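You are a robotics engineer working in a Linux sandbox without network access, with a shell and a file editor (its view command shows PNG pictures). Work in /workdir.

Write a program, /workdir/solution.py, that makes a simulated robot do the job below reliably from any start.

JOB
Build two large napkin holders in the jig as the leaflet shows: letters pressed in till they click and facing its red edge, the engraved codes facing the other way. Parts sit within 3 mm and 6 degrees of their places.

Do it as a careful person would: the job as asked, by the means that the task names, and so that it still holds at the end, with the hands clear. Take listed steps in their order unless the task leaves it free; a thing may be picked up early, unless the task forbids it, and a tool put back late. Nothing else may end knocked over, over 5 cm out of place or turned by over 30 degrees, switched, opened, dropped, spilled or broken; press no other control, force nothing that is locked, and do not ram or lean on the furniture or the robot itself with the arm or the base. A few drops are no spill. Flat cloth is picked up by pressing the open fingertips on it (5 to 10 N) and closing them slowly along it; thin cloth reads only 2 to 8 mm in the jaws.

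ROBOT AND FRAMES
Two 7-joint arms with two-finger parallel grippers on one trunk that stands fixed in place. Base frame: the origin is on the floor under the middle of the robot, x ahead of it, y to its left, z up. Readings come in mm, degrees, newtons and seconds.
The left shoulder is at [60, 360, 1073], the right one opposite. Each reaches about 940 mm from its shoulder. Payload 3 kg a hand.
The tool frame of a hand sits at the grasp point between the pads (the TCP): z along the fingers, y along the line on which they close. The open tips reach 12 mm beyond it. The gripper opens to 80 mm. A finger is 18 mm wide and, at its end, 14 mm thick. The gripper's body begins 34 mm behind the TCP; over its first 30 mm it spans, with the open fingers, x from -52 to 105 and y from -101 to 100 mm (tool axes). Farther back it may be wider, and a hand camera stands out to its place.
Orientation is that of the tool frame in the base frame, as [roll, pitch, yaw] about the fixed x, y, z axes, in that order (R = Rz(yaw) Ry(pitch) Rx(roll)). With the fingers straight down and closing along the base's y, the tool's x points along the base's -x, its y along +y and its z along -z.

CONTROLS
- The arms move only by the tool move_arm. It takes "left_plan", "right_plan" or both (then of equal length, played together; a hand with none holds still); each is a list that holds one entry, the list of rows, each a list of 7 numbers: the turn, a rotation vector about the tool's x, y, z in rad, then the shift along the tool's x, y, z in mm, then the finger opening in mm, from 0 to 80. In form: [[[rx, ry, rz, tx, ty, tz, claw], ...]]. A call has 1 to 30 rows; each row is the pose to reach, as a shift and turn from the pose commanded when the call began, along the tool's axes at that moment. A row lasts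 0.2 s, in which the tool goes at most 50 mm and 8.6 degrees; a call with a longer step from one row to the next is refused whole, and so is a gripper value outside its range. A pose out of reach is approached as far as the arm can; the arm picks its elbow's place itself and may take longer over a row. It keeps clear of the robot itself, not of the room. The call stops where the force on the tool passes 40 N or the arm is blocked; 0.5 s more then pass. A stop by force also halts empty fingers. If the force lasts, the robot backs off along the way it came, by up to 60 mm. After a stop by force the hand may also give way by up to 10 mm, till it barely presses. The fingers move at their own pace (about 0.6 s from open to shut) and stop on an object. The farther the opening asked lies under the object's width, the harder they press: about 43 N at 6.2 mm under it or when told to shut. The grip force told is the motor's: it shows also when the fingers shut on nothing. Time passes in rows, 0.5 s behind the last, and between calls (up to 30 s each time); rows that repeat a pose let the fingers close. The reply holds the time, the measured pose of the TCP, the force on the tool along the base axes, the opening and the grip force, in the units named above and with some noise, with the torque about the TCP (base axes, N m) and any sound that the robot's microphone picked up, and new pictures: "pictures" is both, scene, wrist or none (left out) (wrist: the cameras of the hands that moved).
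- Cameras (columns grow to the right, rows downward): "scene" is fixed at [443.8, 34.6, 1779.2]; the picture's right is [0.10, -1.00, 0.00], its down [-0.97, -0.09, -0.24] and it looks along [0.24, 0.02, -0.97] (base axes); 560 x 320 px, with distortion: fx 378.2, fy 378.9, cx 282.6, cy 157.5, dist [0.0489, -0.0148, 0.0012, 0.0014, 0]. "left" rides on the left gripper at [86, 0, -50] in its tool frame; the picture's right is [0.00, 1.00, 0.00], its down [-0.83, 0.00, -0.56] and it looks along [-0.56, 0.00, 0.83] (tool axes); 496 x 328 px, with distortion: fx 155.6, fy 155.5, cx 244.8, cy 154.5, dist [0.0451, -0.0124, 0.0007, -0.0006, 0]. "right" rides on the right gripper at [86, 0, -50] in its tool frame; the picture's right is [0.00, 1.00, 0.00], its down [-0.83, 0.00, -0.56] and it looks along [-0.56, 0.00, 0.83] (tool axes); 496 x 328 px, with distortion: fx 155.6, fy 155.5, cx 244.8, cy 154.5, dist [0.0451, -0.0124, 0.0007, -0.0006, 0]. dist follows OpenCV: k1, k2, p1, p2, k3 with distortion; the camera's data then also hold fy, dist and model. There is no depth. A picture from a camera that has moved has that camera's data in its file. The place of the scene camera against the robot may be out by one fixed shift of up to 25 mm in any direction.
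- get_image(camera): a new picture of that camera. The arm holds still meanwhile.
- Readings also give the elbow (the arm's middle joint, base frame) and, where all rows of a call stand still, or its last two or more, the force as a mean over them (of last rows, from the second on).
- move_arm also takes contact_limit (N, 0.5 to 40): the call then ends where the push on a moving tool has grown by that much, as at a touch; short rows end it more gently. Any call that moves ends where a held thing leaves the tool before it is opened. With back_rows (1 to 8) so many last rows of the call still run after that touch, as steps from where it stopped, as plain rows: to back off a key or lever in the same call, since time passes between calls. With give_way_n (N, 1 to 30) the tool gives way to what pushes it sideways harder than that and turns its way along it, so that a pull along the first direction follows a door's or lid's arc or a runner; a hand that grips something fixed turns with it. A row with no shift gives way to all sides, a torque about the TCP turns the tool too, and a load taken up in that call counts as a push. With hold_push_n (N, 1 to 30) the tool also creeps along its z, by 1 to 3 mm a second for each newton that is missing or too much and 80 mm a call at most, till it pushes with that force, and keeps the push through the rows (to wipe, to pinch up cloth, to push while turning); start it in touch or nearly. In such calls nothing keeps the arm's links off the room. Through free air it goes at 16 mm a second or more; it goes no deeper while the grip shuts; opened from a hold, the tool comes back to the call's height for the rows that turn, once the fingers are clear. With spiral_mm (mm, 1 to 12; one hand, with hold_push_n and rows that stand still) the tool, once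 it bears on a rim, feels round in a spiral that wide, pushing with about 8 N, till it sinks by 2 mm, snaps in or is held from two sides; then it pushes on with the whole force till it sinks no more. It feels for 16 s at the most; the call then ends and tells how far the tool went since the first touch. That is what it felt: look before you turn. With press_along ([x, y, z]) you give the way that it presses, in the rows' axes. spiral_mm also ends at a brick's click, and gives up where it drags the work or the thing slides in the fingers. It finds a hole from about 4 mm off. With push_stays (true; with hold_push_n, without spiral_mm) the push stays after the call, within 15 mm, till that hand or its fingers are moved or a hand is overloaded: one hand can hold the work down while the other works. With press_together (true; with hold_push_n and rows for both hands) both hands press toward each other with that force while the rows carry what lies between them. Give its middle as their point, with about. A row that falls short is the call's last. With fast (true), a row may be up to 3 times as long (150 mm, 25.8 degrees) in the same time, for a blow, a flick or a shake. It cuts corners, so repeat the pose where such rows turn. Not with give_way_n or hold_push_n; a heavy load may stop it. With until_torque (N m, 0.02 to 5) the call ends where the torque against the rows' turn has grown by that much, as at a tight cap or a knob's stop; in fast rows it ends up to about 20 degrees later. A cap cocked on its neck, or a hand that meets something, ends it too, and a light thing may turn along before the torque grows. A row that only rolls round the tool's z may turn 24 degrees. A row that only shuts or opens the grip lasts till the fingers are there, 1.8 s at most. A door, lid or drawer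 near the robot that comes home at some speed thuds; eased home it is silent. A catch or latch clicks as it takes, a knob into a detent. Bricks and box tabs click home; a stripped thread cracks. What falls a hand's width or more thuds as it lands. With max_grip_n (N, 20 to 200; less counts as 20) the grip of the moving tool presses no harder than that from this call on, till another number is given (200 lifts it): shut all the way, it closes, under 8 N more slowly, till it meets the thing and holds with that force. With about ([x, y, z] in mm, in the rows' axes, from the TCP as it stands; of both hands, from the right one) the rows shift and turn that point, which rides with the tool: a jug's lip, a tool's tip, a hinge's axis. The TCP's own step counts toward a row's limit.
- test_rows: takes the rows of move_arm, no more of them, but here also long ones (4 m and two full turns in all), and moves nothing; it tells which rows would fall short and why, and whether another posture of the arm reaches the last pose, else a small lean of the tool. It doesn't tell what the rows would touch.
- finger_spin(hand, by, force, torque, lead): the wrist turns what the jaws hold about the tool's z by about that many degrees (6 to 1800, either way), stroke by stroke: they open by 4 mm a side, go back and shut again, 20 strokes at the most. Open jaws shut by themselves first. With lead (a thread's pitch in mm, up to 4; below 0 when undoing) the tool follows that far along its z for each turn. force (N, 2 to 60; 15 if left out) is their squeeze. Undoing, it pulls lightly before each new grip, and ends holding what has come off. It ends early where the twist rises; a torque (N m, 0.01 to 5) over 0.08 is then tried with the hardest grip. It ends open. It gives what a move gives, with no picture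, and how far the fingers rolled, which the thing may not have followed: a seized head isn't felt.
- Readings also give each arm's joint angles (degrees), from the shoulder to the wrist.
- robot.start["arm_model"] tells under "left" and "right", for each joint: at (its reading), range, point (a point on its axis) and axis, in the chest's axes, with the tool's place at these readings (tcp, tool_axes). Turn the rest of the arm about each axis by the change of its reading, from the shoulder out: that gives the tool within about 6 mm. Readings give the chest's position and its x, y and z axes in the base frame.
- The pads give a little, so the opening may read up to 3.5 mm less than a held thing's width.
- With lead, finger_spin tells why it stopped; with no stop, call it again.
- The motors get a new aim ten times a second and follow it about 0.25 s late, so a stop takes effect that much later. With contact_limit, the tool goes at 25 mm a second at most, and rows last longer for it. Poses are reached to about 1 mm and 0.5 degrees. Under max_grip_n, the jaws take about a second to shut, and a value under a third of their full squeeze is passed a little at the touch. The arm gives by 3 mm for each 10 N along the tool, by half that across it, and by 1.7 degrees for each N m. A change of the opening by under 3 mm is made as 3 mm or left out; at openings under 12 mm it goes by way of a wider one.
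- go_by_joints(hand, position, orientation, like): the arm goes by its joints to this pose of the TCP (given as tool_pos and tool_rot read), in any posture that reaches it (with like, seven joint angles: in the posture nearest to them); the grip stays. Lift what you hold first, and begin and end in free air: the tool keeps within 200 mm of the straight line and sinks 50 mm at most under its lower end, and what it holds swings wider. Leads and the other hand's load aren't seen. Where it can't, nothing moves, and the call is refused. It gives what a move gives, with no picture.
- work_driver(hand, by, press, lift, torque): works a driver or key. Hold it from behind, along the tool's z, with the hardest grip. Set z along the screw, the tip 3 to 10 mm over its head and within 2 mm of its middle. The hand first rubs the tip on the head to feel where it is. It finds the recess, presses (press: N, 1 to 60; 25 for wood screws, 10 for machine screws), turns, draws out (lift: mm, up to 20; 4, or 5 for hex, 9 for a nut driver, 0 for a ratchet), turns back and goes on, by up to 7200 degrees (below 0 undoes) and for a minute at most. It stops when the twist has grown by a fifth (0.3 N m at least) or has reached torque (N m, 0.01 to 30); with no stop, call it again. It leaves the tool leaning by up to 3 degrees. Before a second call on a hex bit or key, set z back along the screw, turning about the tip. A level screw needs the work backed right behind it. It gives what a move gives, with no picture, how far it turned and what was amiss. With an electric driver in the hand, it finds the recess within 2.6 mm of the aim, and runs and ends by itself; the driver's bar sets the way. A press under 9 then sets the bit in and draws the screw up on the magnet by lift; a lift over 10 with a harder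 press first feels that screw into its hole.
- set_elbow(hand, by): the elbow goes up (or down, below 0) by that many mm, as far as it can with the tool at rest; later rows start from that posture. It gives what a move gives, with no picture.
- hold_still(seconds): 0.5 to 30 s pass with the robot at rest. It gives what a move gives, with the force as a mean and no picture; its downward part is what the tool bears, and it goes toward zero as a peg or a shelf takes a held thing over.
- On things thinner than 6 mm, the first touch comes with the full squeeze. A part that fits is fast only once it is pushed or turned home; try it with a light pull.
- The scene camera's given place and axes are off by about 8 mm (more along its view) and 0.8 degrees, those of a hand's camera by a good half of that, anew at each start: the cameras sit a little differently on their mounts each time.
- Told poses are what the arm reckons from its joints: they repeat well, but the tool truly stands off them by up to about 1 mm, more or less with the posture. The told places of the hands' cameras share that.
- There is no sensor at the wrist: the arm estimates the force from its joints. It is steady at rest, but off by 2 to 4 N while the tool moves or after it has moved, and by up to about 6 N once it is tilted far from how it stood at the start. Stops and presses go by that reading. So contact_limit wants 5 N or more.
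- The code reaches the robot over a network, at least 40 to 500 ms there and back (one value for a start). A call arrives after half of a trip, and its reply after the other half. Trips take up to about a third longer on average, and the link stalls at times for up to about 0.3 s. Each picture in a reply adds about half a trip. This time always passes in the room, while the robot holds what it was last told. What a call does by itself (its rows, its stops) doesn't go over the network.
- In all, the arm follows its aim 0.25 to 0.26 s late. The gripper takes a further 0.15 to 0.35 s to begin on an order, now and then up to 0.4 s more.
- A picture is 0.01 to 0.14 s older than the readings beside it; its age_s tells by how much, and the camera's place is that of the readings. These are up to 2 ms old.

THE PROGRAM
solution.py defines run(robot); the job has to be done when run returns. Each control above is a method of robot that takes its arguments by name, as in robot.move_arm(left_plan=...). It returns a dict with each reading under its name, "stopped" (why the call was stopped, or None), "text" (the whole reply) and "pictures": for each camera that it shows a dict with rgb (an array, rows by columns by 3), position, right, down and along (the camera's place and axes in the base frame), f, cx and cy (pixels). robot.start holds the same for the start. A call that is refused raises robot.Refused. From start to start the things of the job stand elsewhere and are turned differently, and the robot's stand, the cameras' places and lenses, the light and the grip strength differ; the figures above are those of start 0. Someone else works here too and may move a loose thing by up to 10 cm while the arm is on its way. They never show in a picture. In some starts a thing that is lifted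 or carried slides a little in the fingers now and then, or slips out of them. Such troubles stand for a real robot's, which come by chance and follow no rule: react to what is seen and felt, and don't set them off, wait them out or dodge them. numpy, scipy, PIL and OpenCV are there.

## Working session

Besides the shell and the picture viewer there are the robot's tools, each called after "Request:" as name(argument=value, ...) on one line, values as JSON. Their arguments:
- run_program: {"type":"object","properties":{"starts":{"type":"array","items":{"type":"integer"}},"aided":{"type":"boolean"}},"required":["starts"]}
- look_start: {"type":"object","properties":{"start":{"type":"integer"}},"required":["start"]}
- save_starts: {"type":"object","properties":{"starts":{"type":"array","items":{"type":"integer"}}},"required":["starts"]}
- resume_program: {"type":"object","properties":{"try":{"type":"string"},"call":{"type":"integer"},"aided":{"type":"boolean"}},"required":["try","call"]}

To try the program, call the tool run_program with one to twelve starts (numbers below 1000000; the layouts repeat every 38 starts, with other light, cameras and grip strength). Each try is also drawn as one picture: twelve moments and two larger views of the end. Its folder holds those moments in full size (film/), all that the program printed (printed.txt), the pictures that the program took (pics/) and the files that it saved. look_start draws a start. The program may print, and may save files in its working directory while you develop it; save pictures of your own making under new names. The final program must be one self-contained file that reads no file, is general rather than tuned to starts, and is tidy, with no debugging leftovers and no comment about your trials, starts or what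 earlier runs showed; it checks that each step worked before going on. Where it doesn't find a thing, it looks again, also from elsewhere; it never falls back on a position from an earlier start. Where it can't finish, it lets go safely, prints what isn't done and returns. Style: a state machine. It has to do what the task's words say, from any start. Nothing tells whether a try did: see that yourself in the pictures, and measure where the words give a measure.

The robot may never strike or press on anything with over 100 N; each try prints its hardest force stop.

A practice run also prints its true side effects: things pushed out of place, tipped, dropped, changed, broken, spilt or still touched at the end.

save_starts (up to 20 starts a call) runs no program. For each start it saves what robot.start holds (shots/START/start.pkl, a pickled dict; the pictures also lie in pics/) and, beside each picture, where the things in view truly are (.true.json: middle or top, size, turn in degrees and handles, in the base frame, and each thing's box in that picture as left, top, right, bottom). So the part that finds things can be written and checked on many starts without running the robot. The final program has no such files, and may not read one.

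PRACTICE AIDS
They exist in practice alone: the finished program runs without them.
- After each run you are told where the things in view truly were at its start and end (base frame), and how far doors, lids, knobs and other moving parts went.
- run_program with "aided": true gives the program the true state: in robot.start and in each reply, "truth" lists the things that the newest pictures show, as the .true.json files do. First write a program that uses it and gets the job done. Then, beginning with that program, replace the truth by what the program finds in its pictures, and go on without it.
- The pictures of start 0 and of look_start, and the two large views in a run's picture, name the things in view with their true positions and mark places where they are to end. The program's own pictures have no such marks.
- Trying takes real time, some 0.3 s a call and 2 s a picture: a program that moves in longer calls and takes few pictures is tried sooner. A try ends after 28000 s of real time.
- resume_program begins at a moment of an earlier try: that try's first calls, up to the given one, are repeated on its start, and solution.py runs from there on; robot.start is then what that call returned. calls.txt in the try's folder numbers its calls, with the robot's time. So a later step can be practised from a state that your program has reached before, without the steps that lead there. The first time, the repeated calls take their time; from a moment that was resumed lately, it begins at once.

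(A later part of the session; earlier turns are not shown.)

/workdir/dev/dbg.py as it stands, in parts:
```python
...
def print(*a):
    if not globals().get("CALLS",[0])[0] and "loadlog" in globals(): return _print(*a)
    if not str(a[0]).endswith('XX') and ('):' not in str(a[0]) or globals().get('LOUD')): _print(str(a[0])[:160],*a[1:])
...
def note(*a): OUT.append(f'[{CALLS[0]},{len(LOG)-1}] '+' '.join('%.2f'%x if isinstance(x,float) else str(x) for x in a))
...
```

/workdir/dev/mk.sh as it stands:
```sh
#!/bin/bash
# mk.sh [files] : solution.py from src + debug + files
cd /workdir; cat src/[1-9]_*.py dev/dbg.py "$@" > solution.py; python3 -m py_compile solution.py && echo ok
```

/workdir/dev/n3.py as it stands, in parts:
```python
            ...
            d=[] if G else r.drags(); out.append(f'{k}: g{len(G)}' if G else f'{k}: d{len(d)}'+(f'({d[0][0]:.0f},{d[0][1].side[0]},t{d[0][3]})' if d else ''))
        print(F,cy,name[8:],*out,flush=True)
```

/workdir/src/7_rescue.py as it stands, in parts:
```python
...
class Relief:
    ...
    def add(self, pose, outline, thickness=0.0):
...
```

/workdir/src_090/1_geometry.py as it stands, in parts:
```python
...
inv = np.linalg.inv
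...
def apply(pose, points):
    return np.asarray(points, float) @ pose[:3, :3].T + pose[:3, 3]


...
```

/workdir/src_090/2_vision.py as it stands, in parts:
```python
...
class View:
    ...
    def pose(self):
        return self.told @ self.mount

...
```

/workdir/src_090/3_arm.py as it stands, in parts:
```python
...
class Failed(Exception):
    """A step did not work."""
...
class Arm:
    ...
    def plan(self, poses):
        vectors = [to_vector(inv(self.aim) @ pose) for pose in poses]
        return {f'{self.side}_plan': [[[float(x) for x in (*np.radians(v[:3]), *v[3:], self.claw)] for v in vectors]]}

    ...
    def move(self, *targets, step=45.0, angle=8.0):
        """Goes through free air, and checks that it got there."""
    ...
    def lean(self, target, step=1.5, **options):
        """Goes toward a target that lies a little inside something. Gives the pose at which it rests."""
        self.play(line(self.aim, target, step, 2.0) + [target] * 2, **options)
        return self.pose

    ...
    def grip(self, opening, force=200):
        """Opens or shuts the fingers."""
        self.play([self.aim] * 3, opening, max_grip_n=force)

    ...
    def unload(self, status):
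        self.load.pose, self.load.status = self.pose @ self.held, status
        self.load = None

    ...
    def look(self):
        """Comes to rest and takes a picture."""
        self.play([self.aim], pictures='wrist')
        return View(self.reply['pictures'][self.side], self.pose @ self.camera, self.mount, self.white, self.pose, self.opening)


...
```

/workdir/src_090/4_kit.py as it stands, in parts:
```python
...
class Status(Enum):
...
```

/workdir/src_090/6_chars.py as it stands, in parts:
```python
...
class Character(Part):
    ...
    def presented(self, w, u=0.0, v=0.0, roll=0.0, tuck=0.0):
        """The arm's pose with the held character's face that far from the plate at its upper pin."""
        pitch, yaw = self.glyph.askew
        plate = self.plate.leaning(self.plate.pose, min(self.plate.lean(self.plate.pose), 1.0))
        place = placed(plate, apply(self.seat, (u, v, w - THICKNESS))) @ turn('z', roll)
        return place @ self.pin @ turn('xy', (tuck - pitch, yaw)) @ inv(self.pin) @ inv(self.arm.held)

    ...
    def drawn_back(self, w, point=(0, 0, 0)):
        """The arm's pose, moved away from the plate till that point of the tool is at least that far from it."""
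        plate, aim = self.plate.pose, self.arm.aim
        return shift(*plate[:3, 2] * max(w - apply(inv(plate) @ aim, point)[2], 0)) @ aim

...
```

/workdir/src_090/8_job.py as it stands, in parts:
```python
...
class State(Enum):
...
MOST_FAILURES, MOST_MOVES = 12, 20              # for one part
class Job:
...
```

```bash
cd /workdir; sed -i 's/print(F,cy,name\[8:\],\*out,flush=True)/_print(F,cy,name[8:],*out,flush=True)/' dev/n3.py; time OMP_NUM_THREADS=1 python3 dev/n3.py
```

```text
505 105 right_first_8 rim: d21(10,r,t36) down: d19(13,r,t40) downlong: d21(15,r,t40) up: d21(9,r,t36) stand: d0 side: d0
505 105 right_last_8 rim: d18(13,l,t40) down: d0 downlong: d16(16,l,t44) up: d16(11,l,t40) stand: d0 side: d0
605 -45 right_first_8 rim: d21(9,l,t36) down: d19(9,l,t40) downlong: d21(11,l,t40) up: d21(9,l,t36) stand: d0 side: d0
605 -45 right_last_8 rim: d18(11,l,t40) down: d0 downlong: d16(12,l,t44) up: d16(10,l,t40) stand: d0 side: d0
655 55 right_first_8 rim: d21(9,l,t36) down: d19(9,l,t40) downlong: d21(11,l,t40) up: d21(9,l,t36) stand: d0 side: d0
655 55 right_last_8 rim: d18(10,l,t40) down: d0 downlong: d16(12,l,t44) up: d16(9,l,t36) stand: d0 side: d0
real	3m31.791s
user	3m28.505s
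sys	0m1.090s
```

```bash
cd /workdir; cat > dev/inj2.py <<'E'
LOUD=False
INJ=dict(rng=None,done=set(),side=None)
_mh=Character.measure_hold
def measure_hold(self,view):
    _mh(self,view)
    arm=self.arm
    if INJ['rng'] is None: INJ['rng']=np.random.default_rng(int(abs(arm.pose[:3,3]).sum()*1000))
    r=INJ['rng']
    if self.name not in INJ['done'] and (self.glyph.digit or r.random()<LETTERS):
        INJ['done'].add(self.name)
        w=r.choice([r.uniform(8.5,10.5),r.uniform(10.5,14),r.uniform(14,26)])
        arm.move(self.presented(max(w,12.5)),step=5)
        if w<12.5: arm.lean(self.presented(w,0,r.choice([-2.5,0,2.5])),1)
        note('INJECT',self.name,w)
        claw=arm.claw; arm.claw=arm.opening+4; arm.robot.move_arm(**arm.plan([arm.aim]*6))
        arm.unload(Status.LOST); arm.move(self.drawn_back(30),step=5)
        note('FELL',[(t['name'][-5:],apply(inv(self.kit.pocket),t['centre']).round(),t['yaw'],t['tilt']) for t in arm.look().truth if any(n in t['name'] for n in ('digit','letter')) and -100<apply(inv(self.kit.pocket),t['centre'])[1]])
        arm.grip(0)
        raise Failed('dropped')
    INJ['done'].add(self.name)
Character.measure_hold=measure_hold
_survey=Job.survey
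def survey(self):
    s=_survey(self); k=self.kits[int(self.kits[0].jig[0,3]*100)%2]
    self.skip=[p for p in self.parts if p.kit is not k or p is k.rear]
    return s
Job.survey=survey
def choose(self):
    parts=[p for p in self.parts if p not in self.skip]
    astray = [part for part in parts if part.status in (Status.ASTRAY, Status.LOST)]
    ready = [part for part in parts if part.status is Status.WAITING and part.due]
    self.part = min(astray + ready, key=lambda part: part.failures // 5, default=None)
    return State.SEARCH if self.part in astray else State.FIND if self.part else State.DONE
Job.choose=choose
Job.report=lambda self: print('left: '+', '.join(p.name for p in self.parts if p.status is not Status.FITTED and p not in self.skip))
LETTERS=0.6; MOST_FAILURES=7
def cap(job,state):
    if job.robot.t>4300: raise Stop
HOOK['check']=cap
PUSHLOOK=False; TUCKLOOK=False
import warnings; warnings.filterwarnings('ignore')
E
dev/mk.sh dev/inj2.py
```

```text
ok
```

Request:
run_program(starts=[38,39,40,41,42,43,44,45,46,47], aided=true)

```text
start 38: the program ran to its end; ended at 4318 s after 2671 calls; force stops 0; side effects: nh sign14 on the floor; picture: runs/091_start38/film.png
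truly, at the start (base frame, mm): large slotted foot middle [605.0, 370.0, 758.0], turned -90.0 degrees; large engraved plate middle [695.0, 370.0, 804.0], turned -90.0 degrees; large drilled plate middle [828.0, 370.0, 797.0], turned -90.0 degrees; large slotted foot middle [605.0, -260.0, 758.0], turned -90.0 degrees; large engraved plate middle [695.0, -260.0, 804.0], turned -90.0 degrees; large drilled plate middle [827.0, -260.0, 797.0], turned -90.0 degrees; large letter k middle [676.0, 196.0, 755.0], turned -90.0 degrees; large letter n middle [676.0, 124.0, 755.0], turned -90.0 degrees; large digit eight middle [608.0, 160.0, 755.0], turned -90.0 degrees; large digit five middle [608.0, 212.0, 755.0], turned -90.0 degrees; large digit eight middle [608.0, 108.0, 755.0], turned -90.0 degrees; large letter k middle [676.0, -86.0, 755.0], turned -90.0 degrees; large letter n middle [676.0, -14.0, 755.0], turned -90.0 degrees; large digit eight middle [608.0, 2.0, 755.0], turned -90.0 degrees; large digit five middle [608.0, -102.0, 755.0], turned -90.0 degrees; large digit eight middle [608.0, -50.0, 755.0], turned -90.0 degrees
truly, at the end (base frame, mm): large slotted foot middle [605.0, 370.0, 758.0], turned -90.0 degrees; large engraved plate middle [695.0, 370.0, 804.0], turned -90.0 degrees; large drilled plate middle [783.0, -41.0, 805.0], turned -90.0 degrees; large slotted foot middle [805.0, -40.0, 753.0], turned -90.0 degrees; large engraved plate middle [695.0, -260.0, 804.0], turned -90.0 degrees; large drilled plate middle [827.0, -260.0, 797.0], turned -90.0 degrees; large letter k middle [676.0, 196.0, 755.0], turned -90.0 degrees; large letter n middle [676.0, 124.0, 755.0], turned -90.0 degrees; large digit eight middle [608.0, 160.0,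 755.0], turned -90.0 degrees; large digit five middle [608.0, 212.0, 755.0], turned -90.0 degrees; large digit eight middle [608.0, 108.0, 755.0], turned -90.0 degrees; large letter k middle [779.0, -20.0, 830.0], turned -90.0 degrees; large letter n middle [779.0, -60.0, 830.0], turned -90.0 degrees; large digit eight middle [608.0, 2.0, 755.0], turned -90.0 degrees; large digit five middle [608.0, -102.0, 755.0], turned -89.0 degrees
stopped

start 39: the program ran to its end; ended at 4250 s after 2724 calls; force stops 0; side effects: none; picture: runs/091_start39/film.png
truly, at the start (base frame, mm): large slotted foot middle [555.0, 320.0, 758.0], turned -90.0 degrees; large engraved plate middle [645.0, 320.0, 804.0], turned -90.0 degrees; large drilled plate middle [778.0, 320.0, 797.0], turned -90.0 degrees; large slotted foot middle [555.0, -310.0, 758.0], turned -90.0 degrees; large engraved plate middle [645.0, -310.0, 804.0], turned -90.0 degrees; large drilled plate middle [777.0, -310.0, 797.0], turned -90.0 degrees; large letter k middle [626.0, 146.0, 755.0], turned -90.0 degrees; large letter n middle [626.0, 74.0, 755.0], turned -90.0 degrees; large digit eight middle [558.0, 110.0, 755.0], turned -90.0 degrees; large digit five middle [558.0, 162.0, 755.0], turned -90.0 degrees; large digit eight middle [558.0, 58.0, 755.0], turned -90.0 degrees; large letter k middle [626.0, -136.0, 755.0], turned -90.0 degrees; large letter n middle [626.0, -64.0, 755.0], turned -90.0 degrees; large digit eight middle [558.0, -48.0, 755.0], turned -90.0 degrees; large digit five middle [558.0, -152.0, 755.0], turned -90.0 degrees; large digit eight middle [558.0, -100.0, 755.0], turned -90.0 degrees
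truly, at the end (base frame, mm): large slotted foot middle [555.0, 320.0, 758.0], turned -90.0 degrees; large engraved plate middle [645.0, 320.0, 804.0], turned -90.0 degrees; large drilled plate middle [733.0, -91.0, 805.0], turned -89.0 degrees; large slotted foot middle [755.0, -90.0, 753.0], turned -90.0 degrees; large engraved plate middle [645.0, -310.0, 804.0], turned -90.0 degrees; large drilled plate middle [777.0, -310.0, 797.0], turned -90.0 degrees; large letter k middle [626.0, 146.0, 755.0], turned -90.0 degrees; large letter n middle [626.0, 74.0, 755.0], turned -90.0 degrees; large digit eight middle [558.0, 110.0, 755.0], turned -90.0 degrees; large digit five middle [558.0, 162.0, 755.0], turned -90.0 degrees; large digit eight middle [558.0, 58.0, 755.0], turned -90.0 degrees; large letter k middle [729.0, -70.0, 830.0], turned -89.0 degrees; large letter n middle [730.0, -110.0, 830.0], turned -89.0 degrees; large digit eight middle [716.0, -92.0, 759.0], turned 94.0 degrees; large digit five middle [729.0, -90.0, 785.0], turned -89.0 degrees; large digit eight middle [729.0, -67.0, 785.0], turned -89.0 degrees
left: right last 8

start 40: the program ran to its end; ended at 4342 s after 2186 calls; force stops 0; side effects: none; picture: runs/091_start40/film.png
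truly, at the start (base frame, mm): large slotted foot middle [555.0, 270.0, 758.0], turned -90.0 degrees; large engraved plate middle [645.0, 270.0, 804.0], turned -90.0 degrees; large drilled plate middle [778.0, 270.0, 797.0], turned -90.0 degrees; large slotted foot middle [555.0, -360.0, 758.0], turned -90.0 degrees; large engraved plate middle [645.0, -360.0, 804.0], turned -90.0 degrees; large drilled plate middle [778.0, -360.0, 797.0], turned -90.0 degrees; large letter k middle [626.0, 96.0, 755.0], turned -90.0 degrees; large letter n middle [626.0, 24.0, 755.0], turned -90.0 degrees; large digit eight middle [558.0, 60.0, 755.0], turned -90.0 degrees; large digit five middle [558.0, 112.0, 755.0], turned -90.0 degrees; large digit eight middle [558.0, 8.0, 755.0], turned -90.0 degrees; large letter k middle [626.0, -186.0, 755.0], turned -90.0 degrees; large letter n middle [626.0, -114.0, 755.0], turned -90.0 degrees; large digit eight middle [558.0, -98.0, 755.0], turned -90.0 degrees; large digit five middle [558.0, -202.0, 755.0], turned -90.0 degrees; large digit eight middle [558.0, -150.0, 755.0], turned -90.0 degrees
truly, at the end (base frame, mm): large slotted foot middle [555.0, 270.0, 758.0], turned -90.0 degrees; large engraved plate middle [645.0, 270.0, 804.0], turned -90.0 degrees; large drilled plate middle [733.0, -141.0, 805.0], turned -90.0 degrees; large slotted foot middle [755.0, -140.0, 753.0], turned -90.0 degrees; large engraved plate middle [648.0, -360.0, 804.0], turned -90.0 degrees; large drilled plate middle [778.0, -360.0, 797.0], turned -90.0 degrees; large letter k middle [626.0, 96.0, 755.0], turned -90.0 degrees; large letter n middle [626.0, 24.0, 755.0], turned -90.0 degrees; large digit eight middle [558.0, 60.0, 755.0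], turned -90.0 degrees; large digit five middle [558.0, 112.0, 755.0], turned -90.0 degrees; large digit eight middle [558.0, 8.0, 755.0], turned -90.0 degrees; large letter k middle [532.0, -263.0, 745.0], turned -91.0 degrees; large letter n middle [614.0, -123.0, 755.0], turned -90.0 degrees; large digit eight middle [714.0, -141.0, 759.0], turned 93.0 degrees; large digit five middle [730.0, -140.0, 785.0], turned -90.0 degrees; large digit eight middle [730.0, -117.0, 785.0], turned -90.0 degrees
stopped

start 41: the program ran to its end; ended at 3493 s after 1535 calls; force stops 0; side effects: none; picture: runs/091_start41/film.png
truly, at the start (base frame, mm): large slotted foot middle [605.0, 370.0, 758.0], turned -90.0 degrees; large engraved plate middle [695.0, 370.0, 804.0], turned -90.0 degrees; large drilled plate middle [828.0, 370.0, 797.0], turned -90.0 degrees; large slotted foot middle [605.0, -260.0, 758.0], turned -90.0 degrees; large engraved plate middle [695.0, -260.0, 804.0], turned -90.0 degrees; large drilled plate middle [827.0, -260.0, 797.0], turned -90.0 degrees; large letter k middle [676.0, 196.0, 755.0], turned -90.0 degrees; large letter n middle [676.0, 124.0, 755.0], turned -90.0 degrees; large digit eight middle [608.0, 160.0, 755.0], turned -90.0 degrees; large digit five middle [608.0, 212.0, 755.0], turned -90.0 degrees; large digit eight middle [608.0, 108.0, 755.0], turned -90.0 degrees; large letter k middle [676.0, -86.0, 755.0], turned -90.0 degrees; large letter n middle [676.0, -14.0, 755.0], turned -90.0 degrees; large digit eight middle [608.0, 2.0, 755.0], turned -90.0 degrees; large digit five middle [608.0, -102.0, 755.0], turned -90.0 degrees; large digit eight middle [608.0, -50.0, 755.0], turned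 -90.0 degrees
truly, at the end (base frame, mm): large slotted foot middle [605.0, 370.0, 758.0], turned -90.0 degrees; large engraved plate middle [692.0, 370.0, 804.0], turned -90.0 degrees; large drilled plate middle [783.0, -41.0, 805.0], turned -89.0 degrees; large slotted foot middle [805.0, -41.0, 753.0], turned -90.0 degrees; large engraved plate middle [695.0, -260.0, 804.0], turned -90.0 degrees; large drilled plate middle [827.0, -260.0, 797.0], turned -90.0 degrees; large letter k middle [676.0, 196.0, 755.0], turned -90.0 degrees; large letter n middle [676.0, 124.0, 755.0], turned -90.0 degrees; large digit eight middle [608.0, 160.0, 755.0], turned -90.0 degrees; large digit five middle [608.0, 212.0, 755.0], turned -90.0 degrees; large digit eight middle [608.0, 108.0, 755.0], turned -90.0 degrees; large letter k middle [779.0, -20.0, 830.0], turned -89.0 degrees; large letter n middle [780.0, -60.0, 830.0], turned -89.0 degrees; large digit eight middle [780.0, -63.0, 785.0], turned -89.0 degrees; large digit five middle [779.0, -40.0, 785.0], turned -89.0 degrees; large digit eight middle [779.0, -18.0, 785.0], turned -89.0 degrees
left:

start 42: the program ran to its end; ended at 3868 s after 2138 calls; force stops 1, the hardest at 40 N; side effects: none; picture: runs/091_start42/film.png
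truly, at the start (base frame, mm): large slotted foot middle [655.0, 320.0, 758.0], turned -90.0 degrees; large engraved plate middle [745.0, 320.0, 804.0], turned -90.0 degrees; large drilled plate middle [878.0, 320.0, 797.0], turned -90.0 degrees; large slotted foot middle [655.0, -310.0, 758.0], turned -90.0 degrees; large engraved plate middle [745.0, -310.0, 804.0], turned -90.0 degrees; large drilled plate middle [878.0, -310.0, 797.0], turned -90.0 degrees; large letter k middle [726.0, 146.0, 755.0], turned -90.0 degrees; large letter n middle [726.0, 74.0, 755.0], turned -90.0 degrees; large digit eight middle [658.0, 110.0, 755.0], turned -90.0 degrees; large digit five middle [658.0, 162.0, 755.0], turned -90.0 degrees; large digit eight middle [658.0, 58.0, 755.0], turned -90.0 degrees; large letter k middle [726.0, -136.0, 755.0], turned -90.0 degrees; large letter n middle [726.0, -64.0, 755.0], turned -90.0 degrees; large digit eight middle [658.0, -48.0, 755.0], turned -90.0 degrees; large digit five middle [658.0, -152.0, 755.0], turned -90.0 degrees; large digit eight middle [658.0, -100.0, 755.0], turned -90.0 degrees
truly, at the end (base frame, mm): large slotted foot middle [855.0, 100.0, 753.0], turned -90.0 degrees; large engraved plate middle [745.0, 320.0, 804.0], turned -90.0 degrees; large drilled plate middle [878.0, 320.0, 797.0], turned -90.0 degrees; large slotted foot middle [655.0, -303.0, 758.0], turned -93.0 degrees; large engraved plate middle [745.0, -310.0, 804.0], turned -90.0 degrees; large drilled plate middle [833.0, 101.0, 805.0], turned -91.0 degrees; large letter k middle [830.0, 122.0, 830.0], turned -91.0 degrees; large letter n middle [829.0, 82.0, 830.0], turned -91.0 degrees; large digit eight middle [830.0, 124.0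, 785.0], turned -91.0 degrees; large digit five middle [829.0, 102.0, 785.0], turned -91.0 degrees; large digit eight middle [623.0, -110.0, 745.0], turned 43.0 degrees; large letter k middle [726.0, -136.0, 755.0], turned -90.0 degrees; large letter n middle [726.0, -64.0, 755.0], turned -90.0 degrees; large digit eight middle [658.0, -48.0, 755.0], turned -90.0 degrees; large digit five middle [658.0, -152.0, 755.0], turned -90.0 degrees; large digit eight middle [658.0, -100.0, 755.0], turned -90.0 degrees
left: left last 8

start 43: the program ran to its end; ended at 2774 s after 1605 calls; force stops 0; side effects: none; picture: runs/091_start43/film.png
truly, at the start (base frame, mm): large slotted foot middle [505.0, 420.0, 758.0], turned -90.0 degrees; large engraved plate middle [595.0, 420.0, 804.0], turned -90.0 degrees; large drilled plate middle [728.0, 420.0, 797.0], turned -90.0 degrees; large slotted foot middle [505.0, -210.0, 758.0], turned -90.0 degrees; large engraved plate middle [595.0, -210.0, 804.0], turned -90.0 degrees; large drilled plate middle [728.0, -210.0, 797.0], turned -90.0 degrees; large letter k middle [576.0, 246.0, 755.0], turned -90.0 degrees; large letter n middle [576.0, 174.0, 755.0], turned -90.0 degrees; large digit eight middle [508.0, 210.0, 755.0], turned -90.0 degrees; large digit five middle [508.0, 262.0, 755.0], turned -90.0 degrees; large digit eight middle [508.0, 158.0, 755.0], turned -90.0 degrees; large letter k middle [576.0, -36.0, 755.0], turned -90.0 degrees; large letter n middle [576.0, 36.0, 755.0], turned -90.0 degrees; large digit eight middle [508.0, 52.0, 755.0], turned -90.0 degrees; large digit five middle [508.0, -52.0, 755.0], turned -90.0 degrees; large digit eight middle [508.0, 0.0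, 755.0], turned -90.0 degrees
truly, at the end (base frame, mm): large slotted foot middle [505.0, 420.0, 758.0], turned -90.0 degrees; large engraved plate middle [595.0, 420.0, 804.0], turned -90.0 degrees; large drilled plate middle [683.0, 9.0, 805.0], turned -89.0 degrees; large slotted foot middle [705.0, 10.0, 753.0], turned -90.0 degrees; large engraved plate middle [595.0, -210.0, 804.0], turned -90.0 degrees; large drilled plate middle [728.0, -210.0, 797.0], turned -90.0 degrees; large letter k middle [576.0, 246.0, 755.0], turned -90.0 degrees; large letter n middle [576.0, 174.0, 755.0], turned -90.0 degrees; large digit eight middle [508.0, 210.0, 755.0], turned -90.0 degrees; large digit five middle [508.0, 262.0, 755.0], turned -90.0 degrees; large digit eight middle [508.0, 158.0, 755.0], turned -90.0 degrees; large letter k middle [679.0, 30.0, 830.0], turned -89.0 degrees; large letter n middle [680.0, -10.0, 830.0], turned 91.0 degrees; napkin holder leaflet middle [928.0, 118.0, 873.0], turned -91.0 degrees
left:

start 44: the program ran to its end; ended at 4319 s after 2122 calls; force stops 0; side effects: none; picture: runs/091_start44/film.png
truly, at the start (base frame, mm): large slotted foot middle [655.0, 270.0, 758.0], turned -90.0 degrees; large engraved plate middle [745.0, 270.0, 804.0], turned -90.0 degrees; large drilled plate middle [878.0, 270.0, 797.0], turned -90.0 degrees; large slotted foot middle [655.0, -360.0, 758.0], turned -90.0 degrees; large engraved plate middle [745.0, -360.0, 804.0], turned -90.0 degrees; large drilled plate middle [877.0, -360.0, 797.0], turned -90.0 degrees; large letter k middle [726.0, 96.0, 755.0], turned -90.0 degrees; large letter n middle [726.0, 24.0, 755.0], turned -90.0 degrees; large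 digit eight middle [658.0, 60.0, 755.0], turned -90.0 degrees; large digit five middle [658.0, 112.0, 755.0], turned -90.0 degrees; large digit eight middle [658.0, 8.0, 755.0], turned -90.0 degrees; large letter k middle [726.0, -186.0, 755.0], turned -90.0 degrees; large letter n middle [726.0, -114.0, 755.0], turned -90.0 degrees; large digit eight middle [658.0, -98.0, 755.0], turned -90.0 degrees; large digit five middle [658.0, -202.0, 755.0], turned -90.0 degrees; large digit eight middle [658.0, -150.0, 755.0], turned -90.0 degrees
truly, at the end (base frame, mm): large slotted foot middle [655.0, 270.0, 758.0], turned -90.0 degrees; large engraved plate middle [745.0, 270.0, 804.0], turned -90.0 degrees; large drilled plate middle [832.0, -141.0, 805.0], turned -90.0 degrees; large slotted foot middle [854.0, -141.0, 753.0], turned -90.0 degrees; large engraved plate middle [745.0, -360.0, 804.0], turned -90.0 degrees; large drilled plate middle [877.0, -360.0, 797.0], turned -90.0 degrees; large letter k middle [726.0, 96.0, 755.0], turned -90.0 degrees; large letter n middle [726.0, 24.0, 755.0], turned -90.0 degrees; large digit eight middle [658.0, 60.0, 755.0], turned -90.0 degrees; large digit five middle [658.0, 112.0, 755.0], turned -90.0 degrees; large digit eight middle [658.0, 8.0, 755.0], turned -90.0 degrees; large letter k middle [829.0, -120.0, 830.0], turned -90.0 degrees; large letter n middle [714.0, -122.0, 755.0], turned -90.0 degrees; large digit eight middle [658.0, -98.0, 755.0], turned -90.0 degrees; large digit five middle [706.0, -286.0, 745.0], turned -125.0 degrees; napkin holder leaflet middle [1103.0, 52.0, 873.0], turned -107.0 degrees
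stopped

start 45: the program ran to its end; ended at 3855 s after 1947 calls; force stops 1, the hardest at 40 N; side effects: none; picture: runs/091_start45/film.png
truly, at the start (base frame, mm): large slotted foot middle [555.0, 420.0, 758.0], turned -90.0 degrees; large engraved plate middle [645.0, 420.0, 804.0], turned -90.0 degrees; large drilled plate middle [778.0, 420.0, 797.0], turned -90.0 degrees; large slotted foot middle [555.0, -210.0, 758.0], turned -90.0 degrees; large engraved plate middle [645.0, -210.0, 804.0], turned -90.0 degrees; large drilled plate middle [777.0, -210.0, 797.0], turned -90.0 degrees; large letter k middle [626.0, 246.0, 755.0], turned -90.0 degrees; large letter n middle [626.0, 174.0, 755.0], turned -90.0 degrees; large digit eight middle [558.0, 210.0, 755.0], turned -90.0 degrees; large digit five middle [558.0, 262.0, 755.0], turned -90.0 degrees; large digit eight middle [558.0, 158.0, 755.0], turned -90.0 degrees; large letter k middle [626.0, -36.0, 755.0], turned -90.0 degrees; large letter n middle [626.0, 36.0, 755.0], turned -90.0 degrees; large digit eight middle [558.0, 52.0, 755.0], turned -90.0 degrees; large digit five middle [558.0, -52.0, 755.0], turned -90.0 degrees; large digit eight middle [558.0, 0.0, 755.0], turned -90.0 degrees
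truly, at the end (base frame, mm): large slotted foot middle [755.0, 200.0, 753.0], turned -90.0 degrees; large engraved plate middle [645.0, 420.0, 804.0], turned -90.0 degrees; large drilled plate middle [778.0, 420.0, 797.0], turned -90.0 degrees; large slotted foot middle [555.0, -210.0, 758.0], turned -90.0 degrees; large engraved plate middle [645.0, -210.0, 804.0], turned -90.0 degrees; large drilled plate middle [731.0, 201.0, 806.0], turned -91.0 degrees; large letter k middle [726.0, 221.0, 830.0], turned -91.0 degrees; large letter n middle [726.0, 182.0, 830.0], turned 89.0 degrees; large digit eight middle [728.0, 224.0, 785.0], turned -91.0 degrees; large digit five middle [728.0, 202.0, 785.0], turned -91.0 degrees; large digit eight middle [728.0, 179.0, 785.0], turned -91.0 degrees; large letter k middle [626.0, -36.0, 755.0], turned -90.0 degrees; large letter n middle [626.0, 36.0, 755.0], turned -90.0 degrees; large digit eight middle [558.0, 52.0, 755.0], turned -90.0 degrees; large digit five middle [558.0, -52.0, 755.0], turned -90.0 degrees; large digit eight middle [558.0, 0.0, 755.0], turned -90.0 degrees
left:

start 46: the program ran to its end; ended at 3478 s after 1684 calls; force stops 0; side effects: none; picture: runs/091_start46/film.png
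truly, at the start (base frame, mm): large slotted foot middle [605.0, 320.0, 758.0], turned -90.0 degrees; large engraved plate middle [695.0, 320.0, 804.0], turned -90.0 degrees; large drilled plate middle [828.0, 320.0, 797.0], turned -90.0 degrees; large slotted foot middle [605.0, -310.0, 758.0], turned -90.0 degrees; large engraved plate middle [695.0, -310.0, 804.0], turned -90.0 degrees; large drilled plate middle [827.0, -310.0, 797.0], turned -90.0 degrees; large letter k middle [676.0, 146.0, 755.0], turned -90.0 degrees; large letter n middle [676.0, 74.0, 755.0], turned -90.0 degrees; large digit eight middle [608.0, 110.0, 755.0], turned -90.0 degrees; large digit five middle [608.0, 162.0, 755.0], turned -90.0 degrees; large digit eight middle [608.0, 58.0, 755.0], turned -90.0 degrees; large letter k middle [676.0, -136.0, 755.0], turned -90.0 degrees; large letter n middle [676.0, -64.0, 755.0], turned -90.0 degrees; large digit eight middle [608.0, -48.0, 755.0], turned -90.0 degrees; large digit five middle [608.0, -152.0, 755.0], turned -90.0 degrees; large digit eight middle [608.0, -100.0, 755.0], turned -90.0 degrees
truly, at the end (base frame, mm): large slotted foot middle [605.0, 320.0, 758.0], turned -90.0 degrees; large engraved plate middle [695.0, 320.0, 804.0], turned -90.0 degrees; large drilled plate middle [783.0, -91.0, 805.0], turned -89.0 degrees; large slotted foot middle [805.0, -91.0, 753.0], turned -90.0 degrees; large engraved plate middle [695.0, -310.0, 804.0], turned -90.0 degrees; large drilled plate middle [827.0, -310.0, 797.0], turned -90.0 degrees; large letter k middle [676.0, 146.0, 755.0], turned -90.0 degrees; large letter n middle [676.0, 74.0, 755.0], turned -90.0 degrees; large digit eight middle [608.0, 110.0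, 755.0], turned -90.0 degrees; large digit five middle [608.0, 162.0, 755.0], turned -90.0 degrees; large digit eight middle [608.0, 58.0, 755.0], turned -90.0 degrees; large letter n middle [780.0, -110.0, 830.0], turned 91.0 degrees; napkin holder leaflet middle [1007.0, 32.0, 873.0], turned -88.0 degrees
left:

start 47: the program ran to its end; ended at 3625 s after 1735 calls; force stops 0; side effects: none; picture: runs/091_start47/film.png
truly, at the start (base frame, mm): large slotted foot middle [505.0, 220.0, 758.0], turned -90.0 degrees; large engraved plate middle [595.0, 220.0, 804.0], turned -90.0 degrees; large drilled plate middle [728.0, 220.0, 797.0], turned -90.0 degrees; large slotted foot middle [505.0, -410.0, 758.0], turned -90.0 degrees; large engraved plate middle [595.0, -410.0, 804.0], turned -90.0 degrees; large drilled plate middle [727.0, -410.0, 797.0], turned -90.0 degrees; large letter k middle [576.0, 46.0, 755.0], turned -90.0 degrees; large letter n middle [576.0, -26.0, 755.0], turned -90.0 degrees; large digit eight middle [508.0, 10.0, 755.0], turned -90.0 degrees; large digit five middle [508.0, 62.0, 755.0], turned -90.0 degrees; large digit eight middle [508.0, -42.0, 755.0], turned -90.0 degrees; large letter k middle [576.0, -236.0, 755.0], turned -90.0 degrees; large letter n middle [576.0, -164.0, 755.0], turned -90.0 degrees; large digit eight middle [508.0, -148.0, 755.0], turned -90.0 degrees; large digit five middle [508.0, -252.0, 755.0], turned -90.0 degrees; large digit eight middle [508.0, -200.0, 755.0], turned -90.0 degrees
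truly, at the end (base frame, mm): large slotted foot middle [705.0, 0.0, 753.0], turned -90.0 degrees; large engraved plate middle [595.0, 232.0, 804.0], turned -90.0 degrees; large drilled plate middle [728.0, 220.0, 797.0], turned -90.0 degrees; large slotted foot middle [505.0, -410.0, 758.0], turned -90.0 degrees; large drilled plate middle [683.0, 1.0, 805.0], turned -91.0 degrees; large letter k middle [680.0, 21.0, 830.0], turned -91.0 degrees; large letter n middle [679.0, -18.0, 830.0], turned -91.0 degrees; large digit eight middle [680.0, 24.0, 785.0], turned -91.0 degrees; large digit five middle [679.0, 2.0, 785.0], turned -91.0 degrees; large digit eight middle [679.0, -21.0, 785.0], turned -91.0 degrees; large letter k middle [576.0, -236.0, 755.0], turned -90.0 degrees; large letter n middle [576.0, -164.0, 755.0], turned -90.0 degrees; large digit eight middle [508.0, -148.0, 755.0], turned -90.0 degrees; large digit five middle [508.0, -252.0, 755.0], turned -90.0 degrees; large digit eight middle [508.0, -200.0, 755.0], turned -90.0 degrees; napkin holder leaflet middle [948.0, -73.0, 873.0], turned -95.0 degrees
left:
```

```bash
cd /workdir; for s in 38 39 40 41 42 43 44 45 46 47; do echo "#### $s"; grep -E "INJECT|FELL|FAILED|nudge| move " runs/091_start$s/notes.txt | grep -v "dropped" | sed -e 's/array(//g; s/\. /  /g; s/  */ /g; s/\[ /[/g' | python3 -c "
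import sys,re
out=[]
for l in sys.stdin:
    l=l.strip(); tag,l=l.split('] ',1)
    if l.startswith('INJECT'): out.append('\n'+l[7:])
    elif l.startswith('FELL'):
        m=re.findall(r\"\('(.....)', (\[[^\]]*\])\), ([-\d.]+), ([-\d.]+)\)\",l); out.append(' '.join(f'{p} y{y} t{t}' for n,p,y,t in m if float(p.strip('[]').split(',')[2])<30))
    elif l.startswith('FAILED'): out.append('!'+l.split()[1][:4]+':'+' '.join(l.split()[-4:]))
    elif l.startswith('nudge'): out.append('N')
    else: out.append('m')
print(*out)
"; done
```

```text
#### 38
m m !INST:of the left hand 
right first 8 23.09 [-44., -45., 10.] y90.0 t90 N m m m m !REST:of the left hand !SEAR:it was not found !SEAR:it was not found !SEAR:it was not found 
right K 9.86 [685., 395., -744.] y70.0 t23 m m !INST:not find their holes m !SEAR:it was not found !SEAR:it was not found 
right 5 9.09 [5., -87., -1.] y-61.0 t26 [685., 395., -744.] y70.0 t23 m
#### 39
m 
right first 8 13.57 [-77., -85., -0.] y-7.0 t165 m m m 
right 5 8.94 [5., -68., -3.] y151.0 t17 m !INST:it did not click m m m 
right last 8 16.98 [2., -39., 11.] y94.0 t90 !SEAR:it was not found !SEAR:it was not found !SEAR:it was not found !SEAR:it was not found !SEAR:it was not found !SEAR:it was not found
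#### 40
m 
right first 8 13.38 [-36., -65., -3.] y157.0 t180 N N m m m 
right 5 10.28 [47., -67., -3.] y-80.0 t180 N m m m m 
right last 8 19.16 [1., -41., 11.] y93.0 t90 !SEAR:it was not found !SEAR:it was not found !SEAR:it was not found !SEAR:it was not found 
right K 11.81 [1., -41., 11.] y93.0 t90 m !INST:slid in the fingers
#### 41
m !INST:go between the fences m !INST:of the left hand N m m 
right first 8 9.25 [-47., -75., -3.] y55.0 t180 m m m m 
right 5 8.88 [-23., -70., -3.] y-12.0 t17 m m 
right last 8 9.72 [12., -74., -3.] y-105.0 t180 m m m m
#### 42
m 
left first 8 23.63 [-45., -44., 11.] y89.0 t90 N N N m m m 
left 5 23.58 [-1., -45., 15.] y-86.0 t90 m m 
left last 8 10.21 [15., -74., 2.] y-24.0 t90 N m m m !REST:get to its pose m m !INST:of the left hand m m m !INST:of the left hand m m m !REST:get hold of it 
left K 9.71  m m !REST:of the right hand m m !REST:get down beside it m m !REST:get hold of it
#### 43
m 
right first 8 12.53 [-60., -77., -3.] y125.0 t180 m m m m 
right 5 21.17  m 
right last 8 9.29 [12., -73., -3.] y-67.0 t24 m m 
right N 9.40 [125., -77., 15.] y-114.0 t90 N N m m m
#### 44
m 
right first 8 11.43 [-39., -81., -2.] y-122.0 t42 N m m m 
right 5 22.89 [0., -44., 14.] y-87.0 t90 !SEAR:it was not found !SEAR:it was not found N m m m !REST:of the left hand m m m m !REST:of the right hand 
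right K 23.31 [29., -67., 1.] y-2.0 t163 m m !REST:of the right hand m m m !INST:it did not click m !INST:of the right hand m
#### 45
m 
left first 8 8.65 [-32., -76., -3.] y48.0 t180 m m !REST:of the left hand m m 
left 5 23.64 [2., -74., -3.] y-84.0 t180 m m m !INST:slid in the fingers m !REST:did not come free m 
left last 8 10.83 [-9., -65., -3.] y0.0 t180 m m m m !INST:slid in the fingers !RECO:of the left hand m 
left K 9.34  m m 
left N 11.57 [60., -80., -0.] y113.0 t3 m
#### 46
m 
right first 8 9.43 [-25., -87., -1.] y-47.0 t16 m !REST:get hold of it m 
right 5 10.22 [47., -76., -4.] y-30.0 t180 N m m m 
right last 8 8.71 [17., -76., -4.] y-118.0 t180 m m m m m 
right N 9.64 [4., -64., 4.] y-110.0 t176 N m m m
#### 47
m 
left first 8 9.64 [-45., -47., 3.] y77.0 t15 N N N N m 
left 5 12.84 [-18., -92., -0.] y-83.0 t23 m 
left last 8 23.26 [0., -44., 11.] y93.0 t90 N m m m m !TAKE:get hold of it 
left K 9.94  m m m !REST:of the left hand m
```

```bash
cd /workdir; grep -n "INJECT right first 8" -A75 runs/091_start38/notes.txt | grep -vE "above|beside|joints|unreached" | cut -c1-190 | sed -n 1,52p
```

```text
87:[346,60] INJECT right first 8 23.09
88-[349,61] FELL [('eight', array([-44., -45.,  10.]), 90.0, 90)]
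89-[350,61] FAILED INSTALL right first 8 dropped
90-[350,61] == RECOVER:right_first_8 601
91-[355,61] end []
98-[368,61] == SEARCH:right_first_8 636
100-[388,65] lead [236. -19.  -2.] 0.24
101-[404,68] examine right first 8 [ 141.66  179.93  -10.25 -154.63  -76.87  178.34] 0.00 1
102-[404,68] lead [ 11.   -25.     6.28] 0.23
104-[424,71] examine right first 8 [-73.19 155.    -5.22 -48.41 -19.69 163.74] 0.11 1
105-[424,71] lead [260.   -31.    57.58] 0.21
107-[445,74] examine right first 8  0 None
108-[445,74] lead [236.  11.  -2.] 0.20
109-[465,77] examine right first 8 [147.09 182.08  -2.4  -68.38 -28.46 -70.72] 0.00 1
112-[545,93] lead [ 59.   -49.     6.28] 0.57
113-[562,96] examine right first 8 [-53.41 154.37  -2.23 -76.02  88.1   14.06] 0.83 1
115-[582,99] examine right first 8 [ -53.19  148.89   -2.19 -128.34  -86.82 -142.35] 0.74 3
116-[582,99] == RESTOCK:right_first_8 933
118-[587,99] nudge left [ -0. -28.   0.] [-22.  12.   0.] 6.71
119-[593,99] touch -0.26 [ 0.3 -0.3  4.1]
120-[597,99] == SEARCH:right_first_8+ 979
123-[619,102] examine right first 8 [ -55.71  132.66  -20.76 -179.96    0.88  -78.46] 0.89 3
124-[619,102] == RESTOCK:right_first_8+ 1016
126-[624,102] move left 27.90 21.15 140.03 [ -1. -16. 176.] [  0.  -0. 135.] [ 219. -224.   -5.  176.  -15. -119.] False
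129-[633,102] seize right first 8 26.40 27.90
130-[638,103] in hand [-0.16  0.48 -0.19  0.56 -0.11 -0.38] 0.75
131-[640,103] laid 0.12 [-0.1  0.9 -0.6]
132-[642,103] == SEARCH:right_first_8++ 1081
135-[666,106] examine right first 8 [ 114.28  -26.16  -21.3   179.89    0.44 -120.87] 1.17 3
136-[666,106] == RESTOCK:right_first_8++ 1118
138-[671,106] move left 27.70 21.07 114.62 [-21. -34. 149.] [  0. -44.   0.] [ 219. -213.    2. -180.  -84.   90.] False
141-[680,106] seize right first 8 26.40 27.70
142-[687,107] in hand [ 0.33 -4.58 -0.13  3.44  0.63 -1.73] 0.46
143-[689,107] laid 0.24 [-0.4  1.   1.7]
144-[691,107] == SEARCH:right_first_8+++ 1198
147-[715,110] examine right first 8 [113.5  -17.06 -10.9  -88.24 -87.72  -1.74] 1.02 3
148-[715,110] == RESTOCK:right_first_8+++ 1237
150-[720,110] move left 27.70 1.60 30.10 [ 0. 16. -0.] [20. -0. 90.] [ 210. -224.    3.   -0.  -54.    0.] False
153-[728,110] seize right first 8 26.40 27.70
154-[731,110]   ! move_arm heard: thud, thud | stopped in row 15 (left hand): the held thing left the tool; the commanded pose is now the measured one
155-[731,110] MOVE FAILED target [ 581.18 -160.24  847.03  179.93  -19.9    90.11] at [ 585.8 -162.3  847.  -167.2   -1.1   44.4] q [ 50.5  62.  -10.3  52.7   8.   78.7 -93.4]
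156-[731,110] FAILED RESTOCK right first 8 it slipped out of the left hand
157-[731,110] == RECOVER:right_first_8+ 1284
160-[739,110] == SEARCH:right_first_8++++ 1298
161-[755,114] lead [ 245. -124.   -2.] 0.43
162-[770,117] examine right first 8 [143.77  83.52  -5.5  -76.12  12.9  -34.14] 0.00 1
```

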